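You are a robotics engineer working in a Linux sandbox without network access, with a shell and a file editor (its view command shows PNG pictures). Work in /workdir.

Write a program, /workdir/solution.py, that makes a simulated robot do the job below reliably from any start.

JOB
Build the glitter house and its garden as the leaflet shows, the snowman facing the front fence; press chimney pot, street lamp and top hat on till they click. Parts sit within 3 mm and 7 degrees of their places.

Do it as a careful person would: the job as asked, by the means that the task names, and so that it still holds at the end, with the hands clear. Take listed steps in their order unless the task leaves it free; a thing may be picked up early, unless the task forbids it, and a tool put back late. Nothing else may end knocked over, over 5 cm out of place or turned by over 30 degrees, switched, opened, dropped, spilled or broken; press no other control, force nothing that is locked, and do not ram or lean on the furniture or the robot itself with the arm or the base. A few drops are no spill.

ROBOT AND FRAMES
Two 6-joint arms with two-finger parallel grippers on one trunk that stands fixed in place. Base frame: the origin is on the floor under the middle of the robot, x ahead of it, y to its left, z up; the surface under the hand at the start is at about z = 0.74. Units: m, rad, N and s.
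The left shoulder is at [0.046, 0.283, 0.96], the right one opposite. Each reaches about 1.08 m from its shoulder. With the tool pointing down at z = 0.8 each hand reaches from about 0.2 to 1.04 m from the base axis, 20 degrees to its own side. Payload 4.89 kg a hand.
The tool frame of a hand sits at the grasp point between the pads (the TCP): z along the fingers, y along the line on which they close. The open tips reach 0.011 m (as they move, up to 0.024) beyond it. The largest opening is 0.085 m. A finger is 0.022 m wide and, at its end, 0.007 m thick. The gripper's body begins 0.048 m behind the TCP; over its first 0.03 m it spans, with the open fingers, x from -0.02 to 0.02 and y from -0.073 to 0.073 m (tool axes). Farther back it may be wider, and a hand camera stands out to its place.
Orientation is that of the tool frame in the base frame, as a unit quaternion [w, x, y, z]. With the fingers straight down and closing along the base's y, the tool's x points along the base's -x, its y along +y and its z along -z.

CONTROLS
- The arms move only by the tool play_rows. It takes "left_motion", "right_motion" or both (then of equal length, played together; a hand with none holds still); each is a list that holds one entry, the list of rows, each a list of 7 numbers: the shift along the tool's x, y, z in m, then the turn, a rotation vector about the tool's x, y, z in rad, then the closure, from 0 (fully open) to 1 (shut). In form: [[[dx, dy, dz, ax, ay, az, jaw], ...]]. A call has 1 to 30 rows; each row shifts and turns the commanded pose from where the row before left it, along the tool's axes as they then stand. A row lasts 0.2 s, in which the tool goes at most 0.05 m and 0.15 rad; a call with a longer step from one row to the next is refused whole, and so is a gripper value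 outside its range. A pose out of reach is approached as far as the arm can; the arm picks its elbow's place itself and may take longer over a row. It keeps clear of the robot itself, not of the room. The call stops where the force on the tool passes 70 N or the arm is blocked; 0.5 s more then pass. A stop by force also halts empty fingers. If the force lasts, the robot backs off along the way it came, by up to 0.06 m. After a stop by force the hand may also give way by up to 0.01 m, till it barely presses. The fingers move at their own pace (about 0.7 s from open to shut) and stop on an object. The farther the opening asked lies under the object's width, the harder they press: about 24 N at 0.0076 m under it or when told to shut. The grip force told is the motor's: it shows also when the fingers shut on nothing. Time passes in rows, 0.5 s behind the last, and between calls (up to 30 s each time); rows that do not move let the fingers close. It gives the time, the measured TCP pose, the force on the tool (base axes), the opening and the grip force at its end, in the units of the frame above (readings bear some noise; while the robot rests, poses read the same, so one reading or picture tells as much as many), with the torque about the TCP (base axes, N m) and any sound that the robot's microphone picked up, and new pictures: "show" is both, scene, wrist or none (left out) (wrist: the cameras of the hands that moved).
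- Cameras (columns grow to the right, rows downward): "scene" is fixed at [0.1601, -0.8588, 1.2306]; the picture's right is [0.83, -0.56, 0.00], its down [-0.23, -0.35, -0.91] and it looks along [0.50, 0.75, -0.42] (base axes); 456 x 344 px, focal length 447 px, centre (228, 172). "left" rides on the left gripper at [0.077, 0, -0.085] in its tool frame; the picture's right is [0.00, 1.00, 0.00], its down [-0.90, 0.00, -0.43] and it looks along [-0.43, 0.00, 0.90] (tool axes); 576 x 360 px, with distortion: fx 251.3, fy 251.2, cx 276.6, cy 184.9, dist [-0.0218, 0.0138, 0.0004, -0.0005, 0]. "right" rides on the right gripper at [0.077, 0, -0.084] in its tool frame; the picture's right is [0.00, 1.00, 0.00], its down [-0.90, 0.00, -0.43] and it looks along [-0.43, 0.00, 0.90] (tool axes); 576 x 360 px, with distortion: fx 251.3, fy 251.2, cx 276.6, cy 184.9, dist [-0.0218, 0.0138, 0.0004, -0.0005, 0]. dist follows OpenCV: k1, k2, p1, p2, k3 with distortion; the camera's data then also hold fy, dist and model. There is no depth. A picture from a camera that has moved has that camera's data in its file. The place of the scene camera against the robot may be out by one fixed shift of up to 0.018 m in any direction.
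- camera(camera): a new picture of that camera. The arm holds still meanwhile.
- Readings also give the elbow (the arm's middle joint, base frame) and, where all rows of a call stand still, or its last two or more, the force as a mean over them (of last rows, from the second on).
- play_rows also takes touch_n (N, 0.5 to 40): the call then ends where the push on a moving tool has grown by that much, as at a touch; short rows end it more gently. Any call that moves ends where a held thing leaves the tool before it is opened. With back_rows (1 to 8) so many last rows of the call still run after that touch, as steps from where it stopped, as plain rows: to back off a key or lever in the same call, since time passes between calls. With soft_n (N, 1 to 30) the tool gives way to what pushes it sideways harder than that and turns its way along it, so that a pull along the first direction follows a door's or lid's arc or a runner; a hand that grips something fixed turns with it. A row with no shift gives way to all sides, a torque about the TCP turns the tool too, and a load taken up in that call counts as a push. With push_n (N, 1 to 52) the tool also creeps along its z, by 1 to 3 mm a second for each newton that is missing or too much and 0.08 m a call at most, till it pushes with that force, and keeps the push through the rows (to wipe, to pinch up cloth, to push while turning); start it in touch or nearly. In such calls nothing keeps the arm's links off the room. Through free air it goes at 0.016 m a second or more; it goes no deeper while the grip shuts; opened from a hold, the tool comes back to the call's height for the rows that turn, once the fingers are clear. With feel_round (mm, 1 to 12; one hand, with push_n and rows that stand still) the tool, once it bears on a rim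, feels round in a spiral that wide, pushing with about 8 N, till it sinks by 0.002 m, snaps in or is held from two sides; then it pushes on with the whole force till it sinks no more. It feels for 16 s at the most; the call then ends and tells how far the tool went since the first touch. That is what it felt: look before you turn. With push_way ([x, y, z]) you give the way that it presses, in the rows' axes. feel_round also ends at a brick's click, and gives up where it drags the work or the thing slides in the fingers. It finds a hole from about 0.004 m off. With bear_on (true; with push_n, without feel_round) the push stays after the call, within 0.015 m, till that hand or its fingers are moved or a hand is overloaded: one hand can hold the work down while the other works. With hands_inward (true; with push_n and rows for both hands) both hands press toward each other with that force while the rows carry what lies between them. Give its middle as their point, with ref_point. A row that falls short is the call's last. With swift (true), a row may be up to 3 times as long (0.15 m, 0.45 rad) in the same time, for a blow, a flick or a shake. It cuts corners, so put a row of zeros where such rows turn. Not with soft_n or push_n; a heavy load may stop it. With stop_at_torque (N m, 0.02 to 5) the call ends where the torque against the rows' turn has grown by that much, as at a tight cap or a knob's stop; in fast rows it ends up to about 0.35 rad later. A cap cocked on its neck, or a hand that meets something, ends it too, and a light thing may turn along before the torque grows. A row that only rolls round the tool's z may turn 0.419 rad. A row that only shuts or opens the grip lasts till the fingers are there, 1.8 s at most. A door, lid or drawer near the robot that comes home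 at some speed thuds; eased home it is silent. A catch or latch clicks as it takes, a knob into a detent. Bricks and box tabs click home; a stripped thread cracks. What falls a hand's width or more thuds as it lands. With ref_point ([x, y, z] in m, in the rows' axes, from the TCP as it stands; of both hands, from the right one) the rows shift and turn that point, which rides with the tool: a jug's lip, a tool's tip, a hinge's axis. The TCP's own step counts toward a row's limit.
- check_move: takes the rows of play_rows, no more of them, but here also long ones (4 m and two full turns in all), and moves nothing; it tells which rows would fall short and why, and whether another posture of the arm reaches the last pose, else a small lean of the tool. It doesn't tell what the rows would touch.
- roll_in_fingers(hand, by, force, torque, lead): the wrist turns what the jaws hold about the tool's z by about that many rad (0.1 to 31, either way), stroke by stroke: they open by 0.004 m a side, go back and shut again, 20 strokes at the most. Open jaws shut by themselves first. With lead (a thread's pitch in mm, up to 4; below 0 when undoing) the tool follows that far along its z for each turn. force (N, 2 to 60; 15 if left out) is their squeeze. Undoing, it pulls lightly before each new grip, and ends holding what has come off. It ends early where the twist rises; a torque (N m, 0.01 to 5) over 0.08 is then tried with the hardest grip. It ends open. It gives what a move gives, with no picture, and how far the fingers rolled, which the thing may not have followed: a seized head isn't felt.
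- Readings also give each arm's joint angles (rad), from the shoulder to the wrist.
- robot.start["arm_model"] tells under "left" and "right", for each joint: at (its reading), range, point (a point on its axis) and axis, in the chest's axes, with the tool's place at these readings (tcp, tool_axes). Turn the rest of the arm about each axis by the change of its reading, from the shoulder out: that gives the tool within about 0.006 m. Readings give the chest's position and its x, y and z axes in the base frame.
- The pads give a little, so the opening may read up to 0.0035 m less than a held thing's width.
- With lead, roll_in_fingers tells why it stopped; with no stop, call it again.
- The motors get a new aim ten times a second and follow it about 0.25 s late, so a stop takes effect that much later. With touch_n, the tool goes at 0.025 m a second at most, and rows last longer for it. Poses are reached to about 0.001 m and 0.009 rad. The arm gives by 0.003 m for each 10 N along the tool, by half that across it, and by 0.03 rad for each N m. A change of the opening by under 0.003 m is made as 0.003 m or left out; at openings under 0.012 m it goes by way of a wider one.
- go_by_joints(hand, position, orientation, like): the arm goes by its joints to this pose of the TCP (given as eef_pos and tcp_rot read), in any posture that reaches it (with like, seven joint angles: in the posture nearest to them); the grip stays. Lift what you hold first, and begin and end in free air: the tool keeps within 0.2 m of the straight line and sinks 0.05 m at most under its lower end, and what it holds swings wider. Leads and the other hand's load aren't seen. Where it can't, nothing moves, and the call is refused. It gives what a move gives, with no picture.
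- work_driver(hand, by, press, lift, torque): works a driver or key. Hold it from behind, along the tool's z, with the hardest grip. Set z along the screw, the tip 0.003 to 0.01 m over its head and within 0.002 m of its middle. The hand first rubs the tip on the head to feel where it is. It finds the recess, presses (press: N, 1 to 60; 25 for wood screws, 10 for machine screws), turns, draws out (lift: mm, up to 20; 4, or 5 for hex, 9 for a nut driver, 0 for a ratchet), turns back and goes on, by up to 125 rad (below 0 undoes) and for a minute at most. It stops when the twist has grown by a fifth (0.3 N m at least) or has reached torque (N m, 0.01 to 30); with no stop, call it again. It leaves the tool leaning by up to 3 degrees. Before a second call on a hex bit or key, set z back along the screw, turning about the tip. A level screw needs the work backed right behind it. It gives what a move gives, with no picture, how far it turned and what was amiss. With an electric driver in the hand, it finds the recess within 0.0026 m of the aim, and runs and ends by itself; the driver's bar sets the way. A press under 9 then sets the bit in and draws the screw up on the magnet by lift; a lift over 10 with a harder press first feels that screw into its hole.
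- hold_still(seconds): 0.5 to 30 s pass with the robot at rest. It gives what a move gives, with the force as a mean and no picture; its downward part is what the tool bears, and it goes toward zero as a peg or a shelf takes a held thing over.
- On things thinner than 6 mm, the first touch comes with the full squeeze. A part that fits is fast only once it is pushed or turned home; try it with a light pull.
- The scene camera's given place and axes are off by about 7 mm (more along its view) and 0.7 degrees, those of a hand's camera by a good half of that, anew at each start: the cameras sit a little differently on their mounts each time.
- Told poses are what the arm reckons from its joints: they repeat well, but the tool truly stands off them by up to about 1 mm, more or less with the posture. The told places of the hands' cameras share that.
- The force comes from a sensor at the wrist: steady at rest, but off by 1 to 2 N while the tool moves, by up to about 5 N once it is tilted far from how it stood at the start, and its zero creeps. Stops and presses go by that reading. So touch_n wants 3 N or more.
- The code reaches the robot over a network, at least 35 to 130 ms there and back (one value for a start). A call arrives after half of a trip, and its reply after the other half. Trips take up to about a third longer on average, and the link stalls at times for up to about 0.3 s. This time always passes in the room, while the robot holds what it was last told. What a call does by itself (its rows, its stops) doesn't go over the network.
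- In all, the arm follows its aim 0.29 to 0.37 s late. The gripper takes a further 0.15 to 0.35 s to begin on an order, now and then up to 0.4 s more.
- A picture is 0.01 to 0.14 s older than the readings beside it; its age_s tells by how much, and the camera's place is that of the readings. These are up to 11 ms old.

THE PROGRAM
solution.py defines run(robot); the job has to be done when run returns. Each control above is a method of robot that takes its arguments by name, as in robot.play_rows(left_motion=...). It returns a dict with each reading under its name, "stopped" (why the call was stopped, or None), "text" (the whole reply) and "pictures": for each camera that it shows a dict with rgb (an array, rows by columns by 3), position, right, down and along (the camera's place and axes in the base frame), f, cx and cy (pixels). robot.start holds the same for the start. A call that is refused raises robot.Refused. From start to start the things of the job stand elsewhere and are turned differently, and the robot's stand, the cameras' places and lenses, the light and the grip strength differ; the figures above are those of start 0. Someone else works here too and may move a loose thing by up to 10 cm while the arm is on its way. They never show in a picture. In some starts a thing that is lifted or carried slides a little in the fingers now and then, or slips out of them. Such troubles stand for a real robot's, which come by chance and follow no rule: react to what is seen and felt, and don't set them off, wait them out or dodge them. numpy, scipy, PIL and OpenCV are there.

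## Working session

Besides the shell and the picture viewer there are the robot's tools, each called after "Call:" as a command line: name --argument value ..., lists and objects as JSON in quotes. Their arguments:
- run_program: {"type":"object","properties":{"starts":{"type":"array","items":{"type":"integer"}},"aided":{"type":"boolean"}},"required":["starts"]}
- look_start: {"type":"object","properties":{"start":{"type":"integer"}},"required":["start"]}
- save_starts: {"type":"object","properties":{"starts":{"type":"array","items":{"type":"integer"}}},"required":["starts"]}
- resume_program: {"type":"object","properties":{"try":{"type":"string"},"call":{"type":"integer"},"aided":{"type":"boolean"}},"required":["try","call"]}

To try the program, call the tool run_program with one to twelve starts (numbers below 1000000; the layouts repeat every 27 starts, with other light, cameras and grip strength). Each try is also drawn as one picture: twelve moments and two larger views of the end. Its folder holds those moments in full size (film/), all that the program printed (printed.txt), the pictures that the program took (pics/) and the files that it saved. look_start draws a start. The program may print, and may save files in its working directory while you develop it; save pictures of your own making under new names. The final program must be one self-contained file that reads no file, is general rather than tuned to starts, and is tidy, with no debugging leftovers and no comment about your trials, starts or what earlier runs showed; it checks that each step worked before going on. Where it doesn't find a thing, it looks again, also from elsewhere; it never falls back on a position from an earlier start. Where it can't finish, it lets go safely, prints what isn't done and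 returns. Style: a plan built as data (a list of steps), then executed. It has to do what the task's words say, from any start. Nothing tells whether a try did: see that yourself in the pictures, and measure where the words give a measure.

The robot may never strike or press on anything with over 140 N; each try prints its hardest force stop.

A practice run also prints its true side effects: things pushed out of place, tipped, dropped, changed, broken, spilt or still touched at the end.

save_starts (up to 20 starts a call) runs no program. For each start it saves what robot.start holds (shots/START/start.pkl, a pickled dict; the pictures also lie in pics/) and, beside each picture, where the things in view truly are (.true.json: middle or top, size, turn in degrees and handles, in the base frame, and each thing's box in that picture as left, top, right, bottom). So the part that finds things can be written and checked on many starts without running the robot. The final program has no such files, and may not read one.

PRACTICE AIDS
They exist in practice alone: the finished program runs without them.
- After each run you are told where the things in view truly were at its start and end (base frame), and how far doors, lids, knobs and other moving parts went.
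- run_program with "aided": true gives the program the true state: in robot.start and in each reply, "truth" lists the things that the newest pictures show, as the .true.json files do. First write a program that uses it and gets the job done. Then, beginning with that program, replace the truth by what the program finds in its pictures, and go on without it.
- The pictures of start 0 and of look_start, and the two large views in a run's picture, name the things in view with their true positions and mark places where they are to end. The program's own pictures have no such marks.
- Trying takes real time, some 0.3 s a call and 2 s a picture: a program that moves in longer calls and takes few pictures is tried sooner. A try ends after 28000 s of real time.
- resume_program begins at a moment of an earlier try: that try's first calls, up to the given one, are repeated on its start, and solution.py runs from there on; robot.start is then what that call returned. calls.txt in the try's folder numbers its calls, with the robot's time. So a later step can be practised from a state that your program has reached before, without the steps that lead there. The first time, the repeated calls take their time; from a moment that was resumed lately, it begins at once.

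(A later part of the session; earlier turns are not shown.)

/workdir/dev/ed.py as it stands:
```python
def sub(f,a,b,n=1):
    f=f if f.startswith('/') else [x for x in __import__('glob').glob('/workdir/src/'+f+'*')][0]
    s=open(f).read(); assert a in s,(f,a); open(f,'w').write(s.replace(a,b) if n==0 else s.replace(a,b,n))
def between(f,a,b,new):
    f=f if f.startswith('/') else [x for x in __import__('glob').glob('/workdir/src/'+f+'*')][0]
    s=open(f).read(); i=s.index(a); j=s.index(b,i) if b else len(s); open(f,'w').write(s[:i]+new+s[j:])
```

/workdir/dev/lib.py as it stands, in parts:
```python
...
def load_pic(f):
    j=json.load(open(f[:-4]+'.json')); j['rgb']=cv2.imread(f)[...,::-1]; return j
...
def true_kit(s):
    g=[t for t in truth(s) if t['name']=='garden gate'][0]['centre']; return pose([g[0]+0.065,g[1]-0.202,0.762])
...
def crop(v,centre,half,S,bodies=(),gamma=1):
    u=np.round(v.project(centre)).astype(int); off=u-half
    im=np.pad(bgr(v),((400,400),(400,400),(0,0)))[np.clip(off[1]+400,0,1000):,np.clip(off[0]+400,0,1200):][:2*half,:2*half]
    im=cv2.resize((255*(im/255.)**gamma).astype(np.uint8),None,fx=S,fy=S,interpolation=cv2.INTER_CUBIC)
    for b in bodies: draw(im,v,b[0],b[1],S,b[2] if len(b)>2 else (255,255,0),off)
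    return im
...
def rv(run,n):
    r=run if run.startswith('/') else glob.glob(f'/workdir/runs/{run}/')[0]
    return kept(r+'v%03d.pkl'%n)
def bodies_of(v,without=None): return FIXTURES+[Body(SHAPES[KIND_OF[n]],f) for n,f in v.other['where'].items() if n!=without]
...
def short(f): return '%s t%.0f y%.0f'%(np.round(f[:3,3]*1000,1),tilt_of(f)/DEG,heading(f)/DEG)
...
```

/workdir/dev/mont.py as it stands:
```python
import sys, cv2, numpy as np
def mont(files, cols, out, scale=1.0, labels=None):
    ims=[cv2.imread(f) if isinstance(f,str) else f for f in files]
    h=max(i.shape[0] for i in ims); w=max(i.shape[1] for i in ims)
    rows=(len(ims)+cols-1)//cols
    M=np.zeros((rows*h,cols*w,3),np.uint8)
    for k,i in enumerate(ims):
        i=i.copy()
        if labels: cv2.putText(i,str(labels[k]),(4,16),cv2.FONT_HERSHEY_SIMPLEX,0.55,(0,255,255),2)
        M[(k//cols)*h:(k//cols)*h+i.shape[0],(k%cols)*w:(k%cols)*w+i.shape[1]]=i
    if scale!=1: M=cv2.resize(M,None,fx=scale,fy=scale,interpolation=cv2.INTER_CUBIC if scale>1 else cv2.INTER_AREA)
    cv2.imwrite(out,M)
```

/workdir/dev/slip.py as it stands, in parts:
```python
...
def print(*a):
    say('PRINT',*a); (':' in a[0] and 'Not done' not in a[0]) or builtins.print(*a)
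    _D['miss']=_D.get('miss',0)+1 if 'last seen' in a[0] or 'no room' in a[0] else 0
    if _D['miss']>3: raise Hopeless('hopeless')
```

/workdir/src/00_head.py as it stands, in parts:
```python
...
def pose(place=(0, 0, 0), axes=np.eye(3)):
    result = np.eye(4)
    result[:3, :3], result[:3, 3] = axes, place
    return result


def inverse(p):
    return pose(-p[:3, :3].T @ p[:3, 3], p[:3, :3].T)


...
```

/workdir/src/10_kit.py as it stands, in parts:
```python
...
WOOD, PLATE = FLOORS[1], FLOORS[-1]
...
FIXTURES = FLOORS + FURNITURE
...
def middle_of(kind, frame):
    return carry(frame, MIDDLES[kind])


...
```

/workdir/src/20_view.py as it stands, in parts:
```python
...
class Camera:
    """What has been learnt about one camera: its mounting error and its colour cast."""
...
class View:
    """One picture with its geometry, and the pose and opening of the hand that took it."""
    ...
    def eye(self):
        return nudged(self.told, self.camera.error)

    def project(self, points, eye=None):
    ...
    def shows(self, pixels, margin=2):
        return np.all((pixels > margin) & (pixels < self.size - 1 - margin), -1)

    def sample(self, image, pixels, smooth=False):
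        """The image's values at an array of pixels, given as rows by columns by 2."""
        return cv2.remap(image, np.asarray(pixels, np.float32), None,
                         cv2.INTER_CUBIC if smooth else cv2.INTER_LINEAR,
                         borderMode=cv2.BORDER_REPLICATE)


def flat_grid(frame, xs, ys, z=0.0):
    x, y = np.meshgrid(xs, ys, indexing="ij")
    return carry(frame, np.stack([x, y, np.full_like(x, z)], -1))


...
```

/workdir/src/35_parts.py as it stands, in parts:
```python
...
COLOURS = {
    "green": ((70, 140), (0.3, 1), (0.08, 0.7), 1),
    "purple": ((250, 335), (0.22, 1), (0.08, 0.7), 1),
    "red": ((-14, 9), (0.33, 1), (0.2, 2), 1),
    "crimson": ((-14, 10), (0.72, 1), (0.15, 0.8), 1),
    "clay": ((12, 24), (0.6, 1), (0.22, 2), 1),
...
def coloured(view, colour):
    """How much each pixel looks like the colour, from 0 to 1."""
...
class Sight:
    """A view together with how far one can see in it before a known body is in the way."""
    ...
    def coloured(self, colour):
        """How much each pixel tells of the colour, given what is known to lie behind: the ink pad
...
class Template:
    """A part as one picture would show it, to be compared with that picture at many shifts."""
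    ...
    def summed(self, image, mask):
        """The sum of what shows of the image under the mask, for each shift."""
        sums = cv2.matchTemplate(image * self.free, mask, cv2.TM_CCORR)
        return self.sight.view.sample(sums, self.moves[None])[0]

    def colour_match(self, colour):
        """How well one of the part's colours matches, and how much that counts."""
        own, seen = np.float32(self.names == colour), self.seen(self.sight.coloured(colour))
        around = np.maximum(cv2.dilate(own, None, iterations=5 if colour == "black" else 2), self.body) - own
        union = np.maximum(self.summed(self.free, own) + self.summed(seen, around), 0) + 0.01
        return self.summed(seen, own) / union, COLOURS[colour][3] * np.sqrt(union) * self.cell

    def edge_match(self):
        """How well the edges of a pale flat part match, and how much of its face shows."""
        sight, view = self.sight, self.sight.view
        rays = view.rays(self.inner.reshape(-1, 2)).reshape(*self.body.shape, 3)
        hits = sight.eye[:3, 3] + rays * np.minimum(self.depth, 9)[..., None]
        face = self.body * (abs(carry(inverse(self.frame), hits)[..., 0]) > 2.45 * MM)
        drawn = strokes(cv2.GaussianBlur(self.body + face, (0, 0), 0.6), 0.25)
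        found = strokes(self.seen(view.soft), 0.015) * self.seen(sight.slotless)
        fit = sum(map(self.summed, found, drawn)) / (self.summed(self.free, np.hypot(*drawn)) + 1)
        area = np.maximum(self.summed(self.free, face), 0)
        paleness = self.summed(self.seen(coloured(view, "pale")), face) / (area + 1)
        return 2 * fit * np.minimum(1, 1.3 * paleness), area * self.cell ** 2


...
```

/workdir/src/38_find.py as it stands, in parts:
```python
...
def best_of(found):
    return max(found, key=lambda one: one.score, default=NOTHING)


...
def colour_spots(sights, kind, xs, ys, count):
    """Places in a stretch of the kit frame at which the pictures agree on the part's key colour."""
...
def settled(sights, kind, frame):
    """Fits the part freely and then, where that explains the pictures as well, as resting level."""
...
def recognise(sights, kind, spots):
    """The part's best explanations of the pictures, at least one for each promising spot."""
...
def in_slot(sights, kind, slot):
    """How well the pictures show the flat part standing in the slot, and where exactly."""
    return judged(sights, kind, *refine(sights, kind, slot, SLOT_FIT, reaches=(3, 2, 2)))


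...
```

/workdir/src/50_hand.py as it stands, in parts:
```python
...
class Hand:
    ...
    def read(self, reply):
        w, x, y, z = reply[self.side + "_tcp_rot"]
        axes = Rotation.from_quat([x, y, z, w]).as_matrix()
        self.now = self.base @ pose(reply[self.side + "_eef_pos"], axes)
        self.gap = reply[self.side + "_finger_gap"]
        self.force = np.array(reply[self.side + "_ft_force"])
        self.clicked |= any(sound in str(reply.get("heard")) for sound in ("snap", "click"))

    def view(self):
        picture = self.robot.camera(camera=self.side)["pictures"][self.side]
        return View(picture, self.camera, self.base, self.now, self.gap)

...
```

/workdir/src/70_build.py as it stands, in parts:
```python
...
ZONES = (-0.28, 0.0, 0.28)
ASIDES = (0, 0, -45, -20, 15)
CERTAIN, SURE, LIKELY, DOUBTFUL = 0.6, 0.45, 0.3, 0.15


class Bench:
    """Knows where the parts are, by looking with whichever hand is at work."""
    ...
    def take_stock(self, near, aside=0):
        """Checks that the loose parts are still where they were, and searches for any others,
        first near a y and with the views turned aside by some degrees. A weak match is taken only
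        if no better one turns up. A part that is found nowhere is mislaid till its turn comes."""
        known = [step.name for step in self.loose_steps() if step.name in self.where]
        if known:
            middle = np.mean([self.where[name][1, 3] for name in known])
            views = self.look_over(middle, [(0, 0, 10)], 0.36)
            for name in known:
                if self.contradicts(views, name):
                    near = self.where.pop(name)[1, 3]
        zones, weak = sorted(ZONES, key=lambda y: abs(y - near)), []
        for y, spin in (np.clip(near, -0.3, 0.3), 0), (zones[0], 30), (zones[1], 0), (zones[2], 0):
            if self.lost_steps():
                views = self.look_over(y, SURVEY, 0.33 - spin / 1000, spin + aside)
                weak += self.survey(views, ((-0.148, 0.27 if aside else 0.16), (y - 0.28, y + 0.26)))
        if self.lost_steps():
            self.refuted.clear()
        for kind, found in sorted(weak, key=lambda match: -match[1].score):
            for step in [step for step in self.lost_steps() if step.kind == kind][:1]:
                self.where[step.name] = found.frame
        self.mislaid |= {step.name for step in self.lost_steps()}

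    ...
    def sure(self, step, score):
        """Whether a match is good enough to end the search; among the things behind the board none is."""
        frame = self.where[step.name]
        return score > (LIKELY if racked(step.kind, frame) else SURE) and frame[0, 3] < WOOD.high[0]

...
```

```bash
cd /workdir/dev; cat > t10.py <<'E'
from lib import *
ims=[]
for run,n in (('032_start44',27),('029_start9',48),('031_start1021',33),('032_start50',None)):
    if n is None:
        import re; n=int(re.findall(r'close v(\d+) tea light',open(f'/workdir/runs/{run}/log.txt').read())[-1])
    f=pose([0.04,0.03,-0.009]); row=[]
    for i in (0,1):
        v=rv(run,n+i); c=crop(v,middle_of('tea light',f),50,2)
        s=Sight(v,bodies_of(v,'tea light')); t=Template(s,'tea light',f,np.zeros((1,3)))
        coloured(v,'ivory'); h,sa,va=v.cache['hsv']; out=[]
        for col in ('cream','ivory','amber'):
            px=t.inner[t.names==col][None]; out.append('%s %.2f h%.0f s%.3f v%.2f'%(col,t.colour_match(col)[0][0],*(np.median(v.sample(x,px)) for x in (h,sa,va))))
        print(run,n+i,np.round(v.camera.white,2),*out)
        u=np.round(v.project(middle_of('tea light',f))).astype(int); m=np.pad(s.coloured('ivory'),60)[u[1]+10:u[1]+110,u[0]+10:u[0]+110]
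        row+= [c,cv2.resize(np.dstack([m*255]*3).astype(np.uint8),(200,200))]
    ims.append(np.hstack(row))
cv2.imwrite('/workdir/v/a.png',np.vstack([np.hstack(ims[:2]),np.hstack(ims[2:])]))
E
./py t10.py
```

```text
032_start44 27 [1. 1. 1.] cream 0.43 h34 s0.130 v0.85 ivory 0.42 h55 s0.064 v1.00 amber 0.66 h36 s0.681 v0.91
032_start44 28 [1. 1. 1.] cream 0.61 h37 s0.130 v0.73 ivory 0.15 h63 s0.010 v1.00 amber 0.65 h36 s0.666 v0.88
029_start9 48 [0.99 0.95 0.84] cream 0.34 h38 s0.143 v0.76 ivory 0.63 h41 s0.094 v0.96 amber 0.68 h37 s0.706 v0.84
029_start9 49 [0.99 0.95 0.84] cream 0.68 h39 s0.144 v0.73 ivory 0.13 h86 s0.053 v1.04 amber 0.71 h37 s0.691 v0.87
031_start1021 33 [0.89 0.86 0.83] cream 0.36 h38 s0.123 v0.83 ivory 0.60 h42 s0.090 v1.00 amber 0.64 h37 s0.668 v0.89
031_start1021 34 [0.89 0.86 0.83] cream 0.33 h40 s0.125 v0.69 ivory 0.66 h43 s0.075 v1.02 amber 0.58 h36 s0.639 v0.82
032_start50 29 [0.83 0.84 0.85] cream 0.37 h38 s0.140 v0.80 ivory 0.58 h42 s0.095 v0.97 amber 0.68 h38 s0.685 v0.87
032_start50 30 [0.83 0.84 0.85] cream 0.32 h41 s0.135 v0.66 ivory 0.66 h43 s0.076 v1.00 amber 0.66 h37 s0.669 v0.81
```

View /workdir/v/a.png

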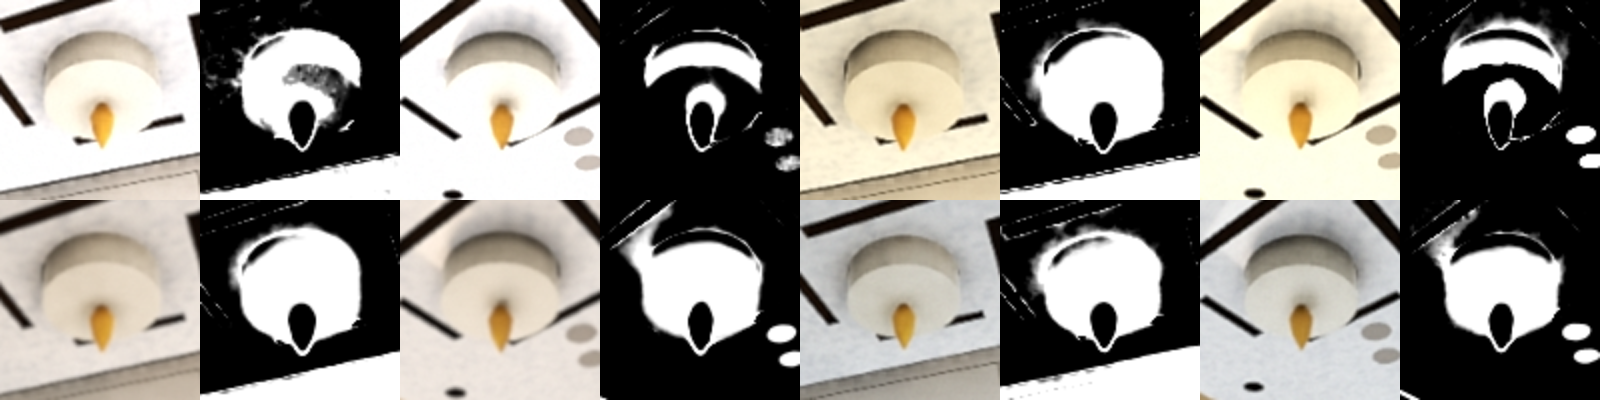

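```bash
cd /workdir/dev; cat > ed4.py <<'E'
from ed import *
between('35','    def colour_match(self, colour):','    def edge_match(self):','''    def colour_match(self, colour):
        """How well one of the part's colours matches, and how much that counts. A faint tint is not
        missed where the picture is too bright to show it."""
        own, seen = np.float32(self.names == colour), self.seen(self.sight.coloured(colour))
        around = cv2.dilate(own, None, iterations=5 if colour == "black" else 2)
        around = np.maximum(around, self.body) - own
        glare = colour == "ivory" and self.seen(self.sight.view.soft[..., 1]) > 0.975
        union = np.maximum(self.summed(np.where(glare, seen, 1), own) + self.summed(seen, around), 0) + 0.01
        return self.summed(seen, own) / union, COLOURS[colour][3] * np.sqrt(union) * self.cell

''')
sub('70','ASIDES = (0, 0, -45, -20, 15)\n','''ASIDES = (0, 0, -45, -20, 15)

# Along x: the table's front edge, and where the clutter behind the board begins and ends.
FRONT, CLUTTER, REAR = -0.148, 0.16, 0.27
''')
sub('70','((-0.148, 0.27 if aside else 0.16), (y - 0.28, y + 0.26))','((FRONT, REAR if aside else CLUTTER), (y - 0.28, y + 0.26))')
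sub('70','among the things behind the board none is.','among the clutter none is.')
sub('70','frame[0, 3] < WOOD.high[0]','frame[0, 3] < CLUTTER')
E
./py ed4.py; ./py t10.py; cat > t11.py <<'E'
from lib import *
import re
f=pose([0.04,0.03,-0.009])
for run in ('032_start44','029_start9','031_start1021','032_start50','032_start41'):
    n=int(re.findall(r'close v(\d+) tea light',open(f'/workdir/runs/{run}/log.txt').read())[-1])
    vs=[rv(run,n+i) for i in (0,1)]; S=[Sight(v,bodies_of(v,'tea light')) for v in vs]
    k=n-1; v0=rv(run,k)
    a=settled(S,'tea light',f)
    # the empty plate, in the right hand's calibration views
    cal=[m for m in range(2,25) if rv(run,m).other['side']=='right'][:4]; es=[rv(run,m) for m in cal]
    first=rv(run,cal[-1]+1)
    for e in es: e.camera=first.camera; e.told=first.other['base']@inverse(e.other['base'])@e.told; e.tool=first.other['base']@inverse(e.other['base'])@e.tool
    E=[Sight(e,FIXTURES) for e in es]
    best=best_of([in_slot(E,'tea light',f),settled(E[1:3],'tea light',f),*recognise(E,'tea light',colour_spots(E,'tea light',(-0.08,0.09),(-0.13,0.12),5))])
    print(run,'placed %.2f'%a.score,short(a.frame),'| empty plate %.2f'%best.score,short(best.frame))
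E
./py t11.py
```

```text
032_start44 27 [1. 1. 1.] cream 0.43 h34 s0.130 v0.85 ivory 0.52 h55 s0.064 v1.00 amber 0.66 h36 s0.681 v0.91
032_start44 28 [1. 1. 1.] cream 0.61 h37 s0.130 v0.73 ivory 0.31 h63 s0.010 v1.00 amber 0.65 h36 s0.666 v0.88
029_start9 48 [0.99 0.95 0.84] cream 0.34 h38 s0.143 v0.76 ivory 0.63 h41 s0.094 v0.96 amber 0.68 h37 s0.706 v0.84
029_start9 49 [0.99 0.95 0.84] cream 0.68 h39 s0.144 v0.73 ivory 0.22 h86 s0.053 v1.04 amber 0.71 h37 s0.691 v0.87
031_start1021 33 [0.89 0.86 0.83] cream 0.36 h38 s0.123 v0.83 ivory 0.60 h42 s0.090 v1.00 amber 0.64 h37 s0.668 v0.89
031_start1021 34 [0.89 0.86 0.83] cream 0.33 h40 s0.125 v0.69 ivory 0.66 h43 s0.075 v1.02 amber 0.58 h36 s0.639 v0.82
032_start50 29 [0.83 0.84 0.85] cream 0.37 h38 s0.140 v0.80 ivory 0.58 h42 s0.095 v0.97 amber 0.68 h38 s0.685 v0.87
032_start50 30 [0.83 0.84 0.85] cream 0.32 h41 s0.135 v0.66 ivory 0.66 h43 s0.076 v1.00 amber 0.66 h37 s0.669 v0.81
032_start44 placed 0.38 [39.4 30.4 -9. ] t0 y3 | empty plate 0.17 [-74.3  54.7   7.7] t139 y1
029_start9 placed 0.44 [39.7 30.7 -9. ] t0 y-3 | empty plate 0.32 [  98.4 -137.    39. ] t139 y139
031_start1021 placed 0.48 [40.  30.5 -9.1] t0 y2 | empty plate 0.18 [-82.4  46.4  15.2] t108 y-3
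032_start50 placed 0.54 [39.4 31.4 -9.6] t2 y-1 | empty plate 0.15 [-82.   41.3  13.5] t109 y0
032_start41 placed 0.63 [40.  30.8 -9.4] t0 y-4 | empty plate 0.16 [-81.   40.6   5.8] t119 y-0
```

Call:
save_starts --starts '[2000,2001,2002,2003,2004,2005,2006,2007,2008,2009,2010,2011,2012,2013,2014,2015,2016,2017,2018,2019]'

```text
shots/2000: start.pkl, pics/000_scene.true.json, pics/000_right.true.json, pics/000_left.true.json
shots/2001: start.pkl, pics/000_scene.true.json, pics/000_right.true.json, pics/000_left.true.json
shots/2002: start.pkl, pics/000_scene.true.json, pics/000_right.true.json, pics/000_left.true.json
shots/2003: start.pkl, pics/000_scene.true.json, pics/000_right.true.json, pics/000_left.true.json
shots/2004: start.pkl, pics/000_scene.true.json, pics/000_right.true.json, pics/000_left.true.json
shots/2005: start.pkl, pics/000_scene.true.json, pics/000_right.true.json, pics/000_left.true.json
shots/2006: start.pkl, pics/000_scene.true.json, pics/000_right.true.json, pics/000_left.true.json
shots/2007: start.pkl, pics/000_scene.true.json, pics/000_right.true.json, pics/000_left.true.json
shots/2008: start.pkl, pics/000_scene.true.json, pics/000_right.true.json, pics/000_left.true.json
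shots/2009: start.pkl, pics/000_scene.true.json, pics/000_right.true.json, pics/000_left.true.json
shots/2010: start.pkl, pics/000_scene.true.json, pics/000_right.true.json, pics/000_left.true.json
shots/2011: start.pkl, pics/000_scene.true.json, pics/000_right.true.json, pics/000_left.true.json
shots/2012: start.pkl, pics/000_scene.true.json, pics/000_right.true.json, pics/000_left.true.json
shots/2013: start.pkl, pics/000_scene.true.json, pics/000_right.true.json, pics/000_left.true.json
shots/2014: start.pkl, pics/000_scene.true.json, pics/000_right.true.json, pics/000_left.true.json
shots/2015: start.pkl, pics/000_scene.true.json, pics/000_right.true.json, pics/000_left.true.json
shots/2016: start.pkl, pics/000_scene.true.json, pics/000_right.true.json, pics/000_left.true.json
shots/2017: start.pkl, pics/000_scene.true.json, pics/000_right.true.json, pics/000_left.true.json
shots/2018: start.pkl, pics/000_scene.true.json, pics/000_right.true.json, pics/000_left.true.json
shots/2019: start.pkl, pics/000_scene.true.json, pics/000_right.true.json, pics/000_left.true.json
```

Call:
save_starts --starts '[2020,2021,2022,2023,2024,2025,2026,2027,2028,2029,2030,2031,2032,2033,2034,2035,2036,2037,2038,2039]'

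```text
shots/2020: start.pkl, pics/000_scene.true.json, pics/000_right.true.json, pics/000_left.true.json
shots/2021: start.pkl, pics/000_scene.true.json, pics/000_right.true.json, pics/000_left.true.json
shots/2022: start.pkl, pics/000_scene.true.json, pics/000_right.true.json, pics/000_left.true.json
shots/2023: start.pkl, pics/000_scene.true.json, pics/000_right.true.json, pics/000_left.true.json
shots/2024: start.pkl, pics/000_scene.true.json, pics/000_right.true.json, pics/000_left.true.json
shots/2025: start.pkl, pics/000_scene.true.json, pics/000_right.true.json, pics/000_left.true.json
shots/2026: start.pkl, pics/000_scene.true.json, pics/000_right.true.json, pics/000_left.true.json
shots/2027: start.pkl, pics/000_scene.true.json, pics/000_right.true.json, pics/000_left.true.json
shots/2028: start.pkl, pics/000_scene.true.json, pics/000_right.true.json, pics/000_left.true.json
shots/2029: start.pkl, pics/000_scene.true.json, pics/000_right.true.json, pics/000_left.true.json
shots/2030: start.pkl, pics/000_scene.true.json, pics/000_right.true.json, pics/000_left.true.json
shots/2031: start.pkl, pics/000_scene.true.json, pics/000_right.true.json, pics/000_left.true.json
shots/2032: start.pkl, pics/000_scene.true.json, pics/000_right.true.json, pics/000_left.true.json
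shots/2033: start.pkl, pics/000_scene.true.json, pics/000_right.true.json, pics/000_left.true.json
shots/2034: start.pkl, pics/000_scene.true.json, pics/000_right.true.json, pics/000_left.true.json
shots/2035: start.pkl, pics/000_scene.true.json, pics/000_right.true.json, pics/000_left.true.json
shots/2036: start.pkl, pics/000_scene.true.json, pics/000_right.true.json, pics/000_left.true.json
shots/2037: start.pkl, pics/000_scene.true.json, pics/000_right.true.json, pics/000_left.true.json
shots/2038: start.pkl, pics/000_scene.true.json, pics/000_right.true.json, pics/000_left.true.json
shots/2039: start.pkl, pics/000_scene.true.json, pics/000_right.true.json, pics/000_left.true.json
```

Call:
save_starts --starts '[2040,2041,2042,2043,2044,2045,2046,2047,2048,2049,2050,2051,2052,2053,2054,2055,2056,2057,2058,2059]'

```text
shots/2040: start.pkl, pics/000_scene.true.json, pics/000_right.true.json, pics/000_left.true.json
shots/2041: start.pkl, pics/000_scene.true.json, pics/000_right.true.json, pics/000_left.true.json
shots/2042: start.pkl, pics/000_scene.true.json, pics/000_right.true.json, pics/000_left.true.json
shots/2043: start.pkl, pics/000_scene.true.json, pics/000_right.true.json, pics/000_left.true.json
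shots/2044: start.pkl, pics/000_scene.true.json, pics/000_right.true.json, pics/000_left.true.json
shots/2045: start.pkl, pics/000_scene.true.json, pics/000_right.true.json, pics/000_left.true.json
shots/2046: start.pkl, pics/000_scene.true.json, pics/000_right.true.json, pics/000_left.true.json
shots/2047: start.pkl, pics/000_scene.true.json, pics/000_right.true.json, pics/000_left.true.json
shots/2048: start.pkl, pics/000_scene.true.json, pics/000_right.true.json, pics/000_left.true.json
shots/2049: start.pkl, pics/000_scene.true.json, pics/000_right.true.json, pics/000_left.true.json
shots/2050: start.pkl, pics/000_scene.true.json, pics/000_right.true.json, pics/000_left.true.json
shots/2051: start.pkl, pics/000_scene.true.json, pics/000_right.true.json, pics/000_left.true.json
shots/2052: start.pkl, pics/000_scene.true.json, pics/000_right.true.json, pics/000_left.true.json
shots/2053: start.pkl, pics/000_scene.true.json, pics/000_right.true.json, pics/000_left.true.json
shots/2054: start.pkl, pics/000_scene.true.json, pics/000_right.true.json, pics/000_left.true.json
shots/2055: start.pkl, pics/000_scene.true.json, pics/000_right.true.json, pics/000_left.true.json
shots/2056: start.pkl, pics/000_scene.true.json, pics/000_right.true.json, pics/000_left.true.json
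shots/2057: start.pkl, pics/000_scene.true.json, pics/000_right.true.json, pics/000_left.true.json
shots/2058: start.pkl, pics/000_scene.true.json, pics/000_right.true.json, pics/000_left.true.json
shots/2059: start.pkl, pics/000_scene.true.json, pics/000_right.true.json, pics/000_left.true.json
```

Call:
save_starts --starts '[2060,2061,2062,2063,2064,2065,2066,2067,2068,2069,2070,2071,2072,2073,2074,2075,2076,2077,2078,2079]'

```text
shots/2060: start.pkl, pics/000_scene.true.json, pics/000_right.true.json, pics/000_left.true.json
shots/2061: start.pkl, pics/000_scene.true.json, pics/000_right.true.json, pics/000_left.true.json
shots/2062: start.pkl, pics/000_scene.true.json, pics/000_right.true.json, pics/000_left.true.json
shots/2063: start.pkl, pics/000_scene.true.json, pics/000_right.true.json, pics/000_left.true.json
shots/2064: start.pkl, pics/000_scene.true.json, pics/000_right.true.json, pics/000_left.true.json
shots/2065: start.pkl, pics/000_scene.true.json, pics/000_right.true.json, pics/000_left.true.json
shots/2066: start.pkl, pics/000_scene.true.json, pics/000_right.true.json, pics/000_left.true.json
shots/2067: start.pkl, pics/000_scene.true.json, pics/000_right.true.json, pics/000_left.true.json
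shots/2068: start.pkl, pics/000_scene.true.json, pics/000_right.true.json, pics/000_left.true.json
shots/2069: start.pkl, pics/000_scene.true.json, pics/000_right.true.json, pics/000_left.true.json
shots/2070: start.pkl, pics/000_scene.true.json, pics/000_right.true.json, pics/000_left.true.json
shots/2071: start.pkl, pics/000_scene.true.json, pics/000_right.true.json, pics/000_left.true.json
shots/2072: start.pkl, pics/000_scene.true.json, pics/000_right.true.json, pics/000_left.true.json
shots/2073: start.pkl, pics/000_scene.true.json, pics/000_right.true.json, pics/000_left.true.json
shots/2074: start.pkl, pics/000_scene.true.json, pics/000_right.true.json, pics/000_left.true.json
shots/2075: start.pkl, pics/000_scene.true.json, pics/000_right.true.json, pics/000_left.true.json
shots/2076: start.pkl, pics/000_scene.true.json, pics/000_right.true.json, pics/000_left.true.json
shots/2077: start.pkl, pics/000_scene.true.json, pics/000_right.true.json, pics/000_left.true.json
shots/2078: start.pkl, pics/000_scene.true.json, pics/000_right.true.json, pics/000_left.true.json
shots/2079: start.pkl, pics/000_scene.true.json, pics/000_right.true.json, pics/000_left.true.json
```

```bash
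cd /workdir/dev; cat > t12.py <<'E'
# exposure, cast, grain and sharpness of the hand cameras in saved starts
from lib import *
rows=[]
for s in sorted(int(os.path.basename(d)) for d in glob.glob('/workdir/shots/*')):
    try: kit=true_kit(s)
    except Exception: kit=true_kit(s%27)
    for side in ('left','right'):
        v=View(load_pic(f'/workdir/shots/{s}/pics/000_{side}.png'),Camera(),np.eye(4),np.eye(4),0.085)
        px=v.project(flat_grid(kit,np.linspace(-0.055,0.0,12),np.linspace(-0.11,0.1,30))); ok=v.shows(px,6)
        val=v.sample(v.rgb,px)[ok]; val=val[val.min(1)>0.3]
        if len(val)<25: continue
        w=np.median(val,0); g=v.rgb.mean(2); hp=abs(g-cv2.GaussianBlur(g,(0,0),1.0))
        grad=np.hypot(*np.gradient(g)); grad2=np.hypot(*np.gradient(cv2.GaussianBlur(g,(0,0),1.5)))
        rows.append((s,side,w,np.percentile(hp,30)*255,np.percentile(grad,99.5)/np.percentile(grad2,99.5)))
def show(t,key,n=5): print(t,*['%d%s %s g%.2f s%.2f |'%(s,sd[0],np.round(w,2),g,sh) for s,sd,w,g,sh in sorted(rows,key=key)[:n]])
print(len(rows))
show('bright',lambda r:-r[2].min(),8); show('dark',lambda r:r[2].mean()); show('warm',lambda r:r[2][2]/r[2][0]); show('cold',lambda r:r[2][0]/r[2][2]); show('green',lambda r:-r[2][1]**2/r[2][0]/r[2][2],3); show('magenta',lambda r:r[2][1]**2/r[2][0]/r[2][2],3); show('grain',lambda r:-r[3]); show('blur',lambda r:r[4])
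print('clipped',sum(r[2].min()>0.98 for r in rows))
E
./py t12.py
```

```text
208
bright 2023l [1. 1. 1.] g0.28 s1.83 | 2057r [1. 1. 1.] g0.29 s2.04 | 13l [1. 1. 1.] g0.39 s2.48 | 2021l [1. 1. 1.] g0.58 s1.84 | 2022l [1. 1. 1.] g0.46 s2.02 | 2043l [1. 1. 1.] g0.41 s2.41 | 20r [1. 1. 1.] g0.76 s2.28 | 2044l [1. 1. 1.] g0.71 s2.36 |
dark 2068r [0.51 0.51 0.51] g0.80 s2.35 | 2064r [0.65 0.64 0.63] g0.73 s1.96 | 20l [0.7  0.68 0.66] g0.70 s2.10 | 2025r [0.7  0.68 0.67] g0.51 s2.06 | 2063r [0.72 0.69 0.66] g0.70 s1.71 |
warm 2050r [0.9  0.82 0.76] g0.75 s1.84 | 9r [1.   0.98 0.87] g0.37 s2.01 | 2071l [0.91 0.85 0.81] g0.40 s2.04 | 2052l [0.93 0.86 0.82] g0.78 s2.26 | 2r [0.96 0.89 0.85] g0.61 s1.69 |
cold 22l [0.8  0.86 0.91] g0.68 s2.08 | 2030l [0.77 0.79 0.83] g0.42 s1.81 | 2046r [0.81 0.83 0.86] g0.38 s1.93 | 2037r [0.83 0.84 0.89] g0.65 s1.69 | 2014r [0.86 0.89 0.92] g0.78 s2.30 |
green 9r [1.   0.98 0.87] g0.37 s2.01 | 2053r [0.88 0.9  0.87] g0.99 s2.09 | 2000l [0.81 0.84 0.84] g0.63 s1.96 |
magenta 2032l [0.9  0.89 0.94] g0.79 s2.35 | 2037r [0.83 0.84 0.89] g0.65 s1.69 | 23l [0.91 0.88 0.89] g0.67 s2.15 |
grain 2054r [0.96 0.94 0.95] g1.17 s2.03 | 2070l [0.79 0.8  0.82] g1.11 s2.19 | 2071r [0.8  0.83 0.84] g1.08 s2.33 | 2068l [0.85 0.85 0.86] g1.06 s2.11 | 0r [0.85 0.83 0.83] g1.04 s2.20 |
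blur 2016l [0.87 0.86 0.84] g0.36 s1.55 | 2067r [0.92 0.89 0.87] g0.37 s1.56 | 17r [0.83 0.83 0.83] g0.92 s1.59 | 2076l [0.85 0.81 0.78] g0.61 s1.60 | 2066l [0.87 0.87 0.88] g0.39 s1.60 |
clipped 11
```

```bash
cd /workdir; ls; ls src dev bak; wc -l src/*.py; cat dev/build.sh
```

```text
__pycache__
bak
dev
pics
runs
shots
solution.py
src
start0
v
bak:
src_017
src_026
src_027
src_028
src_030
src_031
src_032

dev:
base.py
bench.py
build.sh
c1.py
corr0R.npy
drops.py
e1.py
e2.py
ed.py
ed1.py
ed2.py
ed3.py
ed4.py
f1.py
f2.py
g1.py
g10.py
g11.py
g2.py
g3.py
g4.py
g5.py
g6.py
g7.py
g8.py
g9.py
h1.py
h10.py
h11.py
h12.py
h2.py
h3.py
h4.py
h5.py
h6.py
h7.py
h8.py
h9.py
k1.py
k2.py
k3.py
lib.py
logtail.py
m1.py
m2.py
m3.py
m4.py
m5.py
m6.py
m7.py
m8.py
mont.py
p1.py
p2.py
plate0.py
plate1.py
py
q1.py
q10.py
q11.py
q12.py
q13.py
q14.py
q15.py
q16.py
q17.py
q18.py
q19.py
q2.py
q20.py
q3.py
q4.py
q5.py
q6.py
q7.py
q8.py
q9.py
r1.py
r10.py
r2.py
r3.py
r4.py
r5.py
r6.py
r7.py
r8.py
r9.py
resume.py
s1.py
s2.py
shift.py
show.py
slides.py
slip.py
smoke.py
steps.py
sum.py
t10.py
t11.py
t12.py
t2.py
t3.py
t4.py
t5.py
t6.py
t7.py
t8.py
t9.py
t_plate.py
trace.py
vc.py
vis.py
vv.py
x1.py
x2.py
x3.py
x4.py
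x5.py
x6.py

src:
00_head.py
05_solid.py
10_kit.py
15_gripper.py
20_view.py
30_plate.py
35_parts.py
38_find.py
40_relief.py
50_hand.py
60_plan.py
65_steps.py
70_build.py
   111 src/00_head.py
    87 src/05_solid.py
   226 src/10_kit.py
    48 src/15_gripper.py
    77 src/20_view.py
   126 src/30_plate.py
   288 src/35_parts.py
   177 src/38_find.py
    86 src/40_relief.py
   244 src/50_hand.py
   204 src/60_plan.py
    44 src/65_steps.py
   534 src/70_build.py
  2252 total
#!/bin/bash
cd /workdir; cat src/[0-9]*.py "$@" > solution.py; python3 -m py_compile solution.py
```

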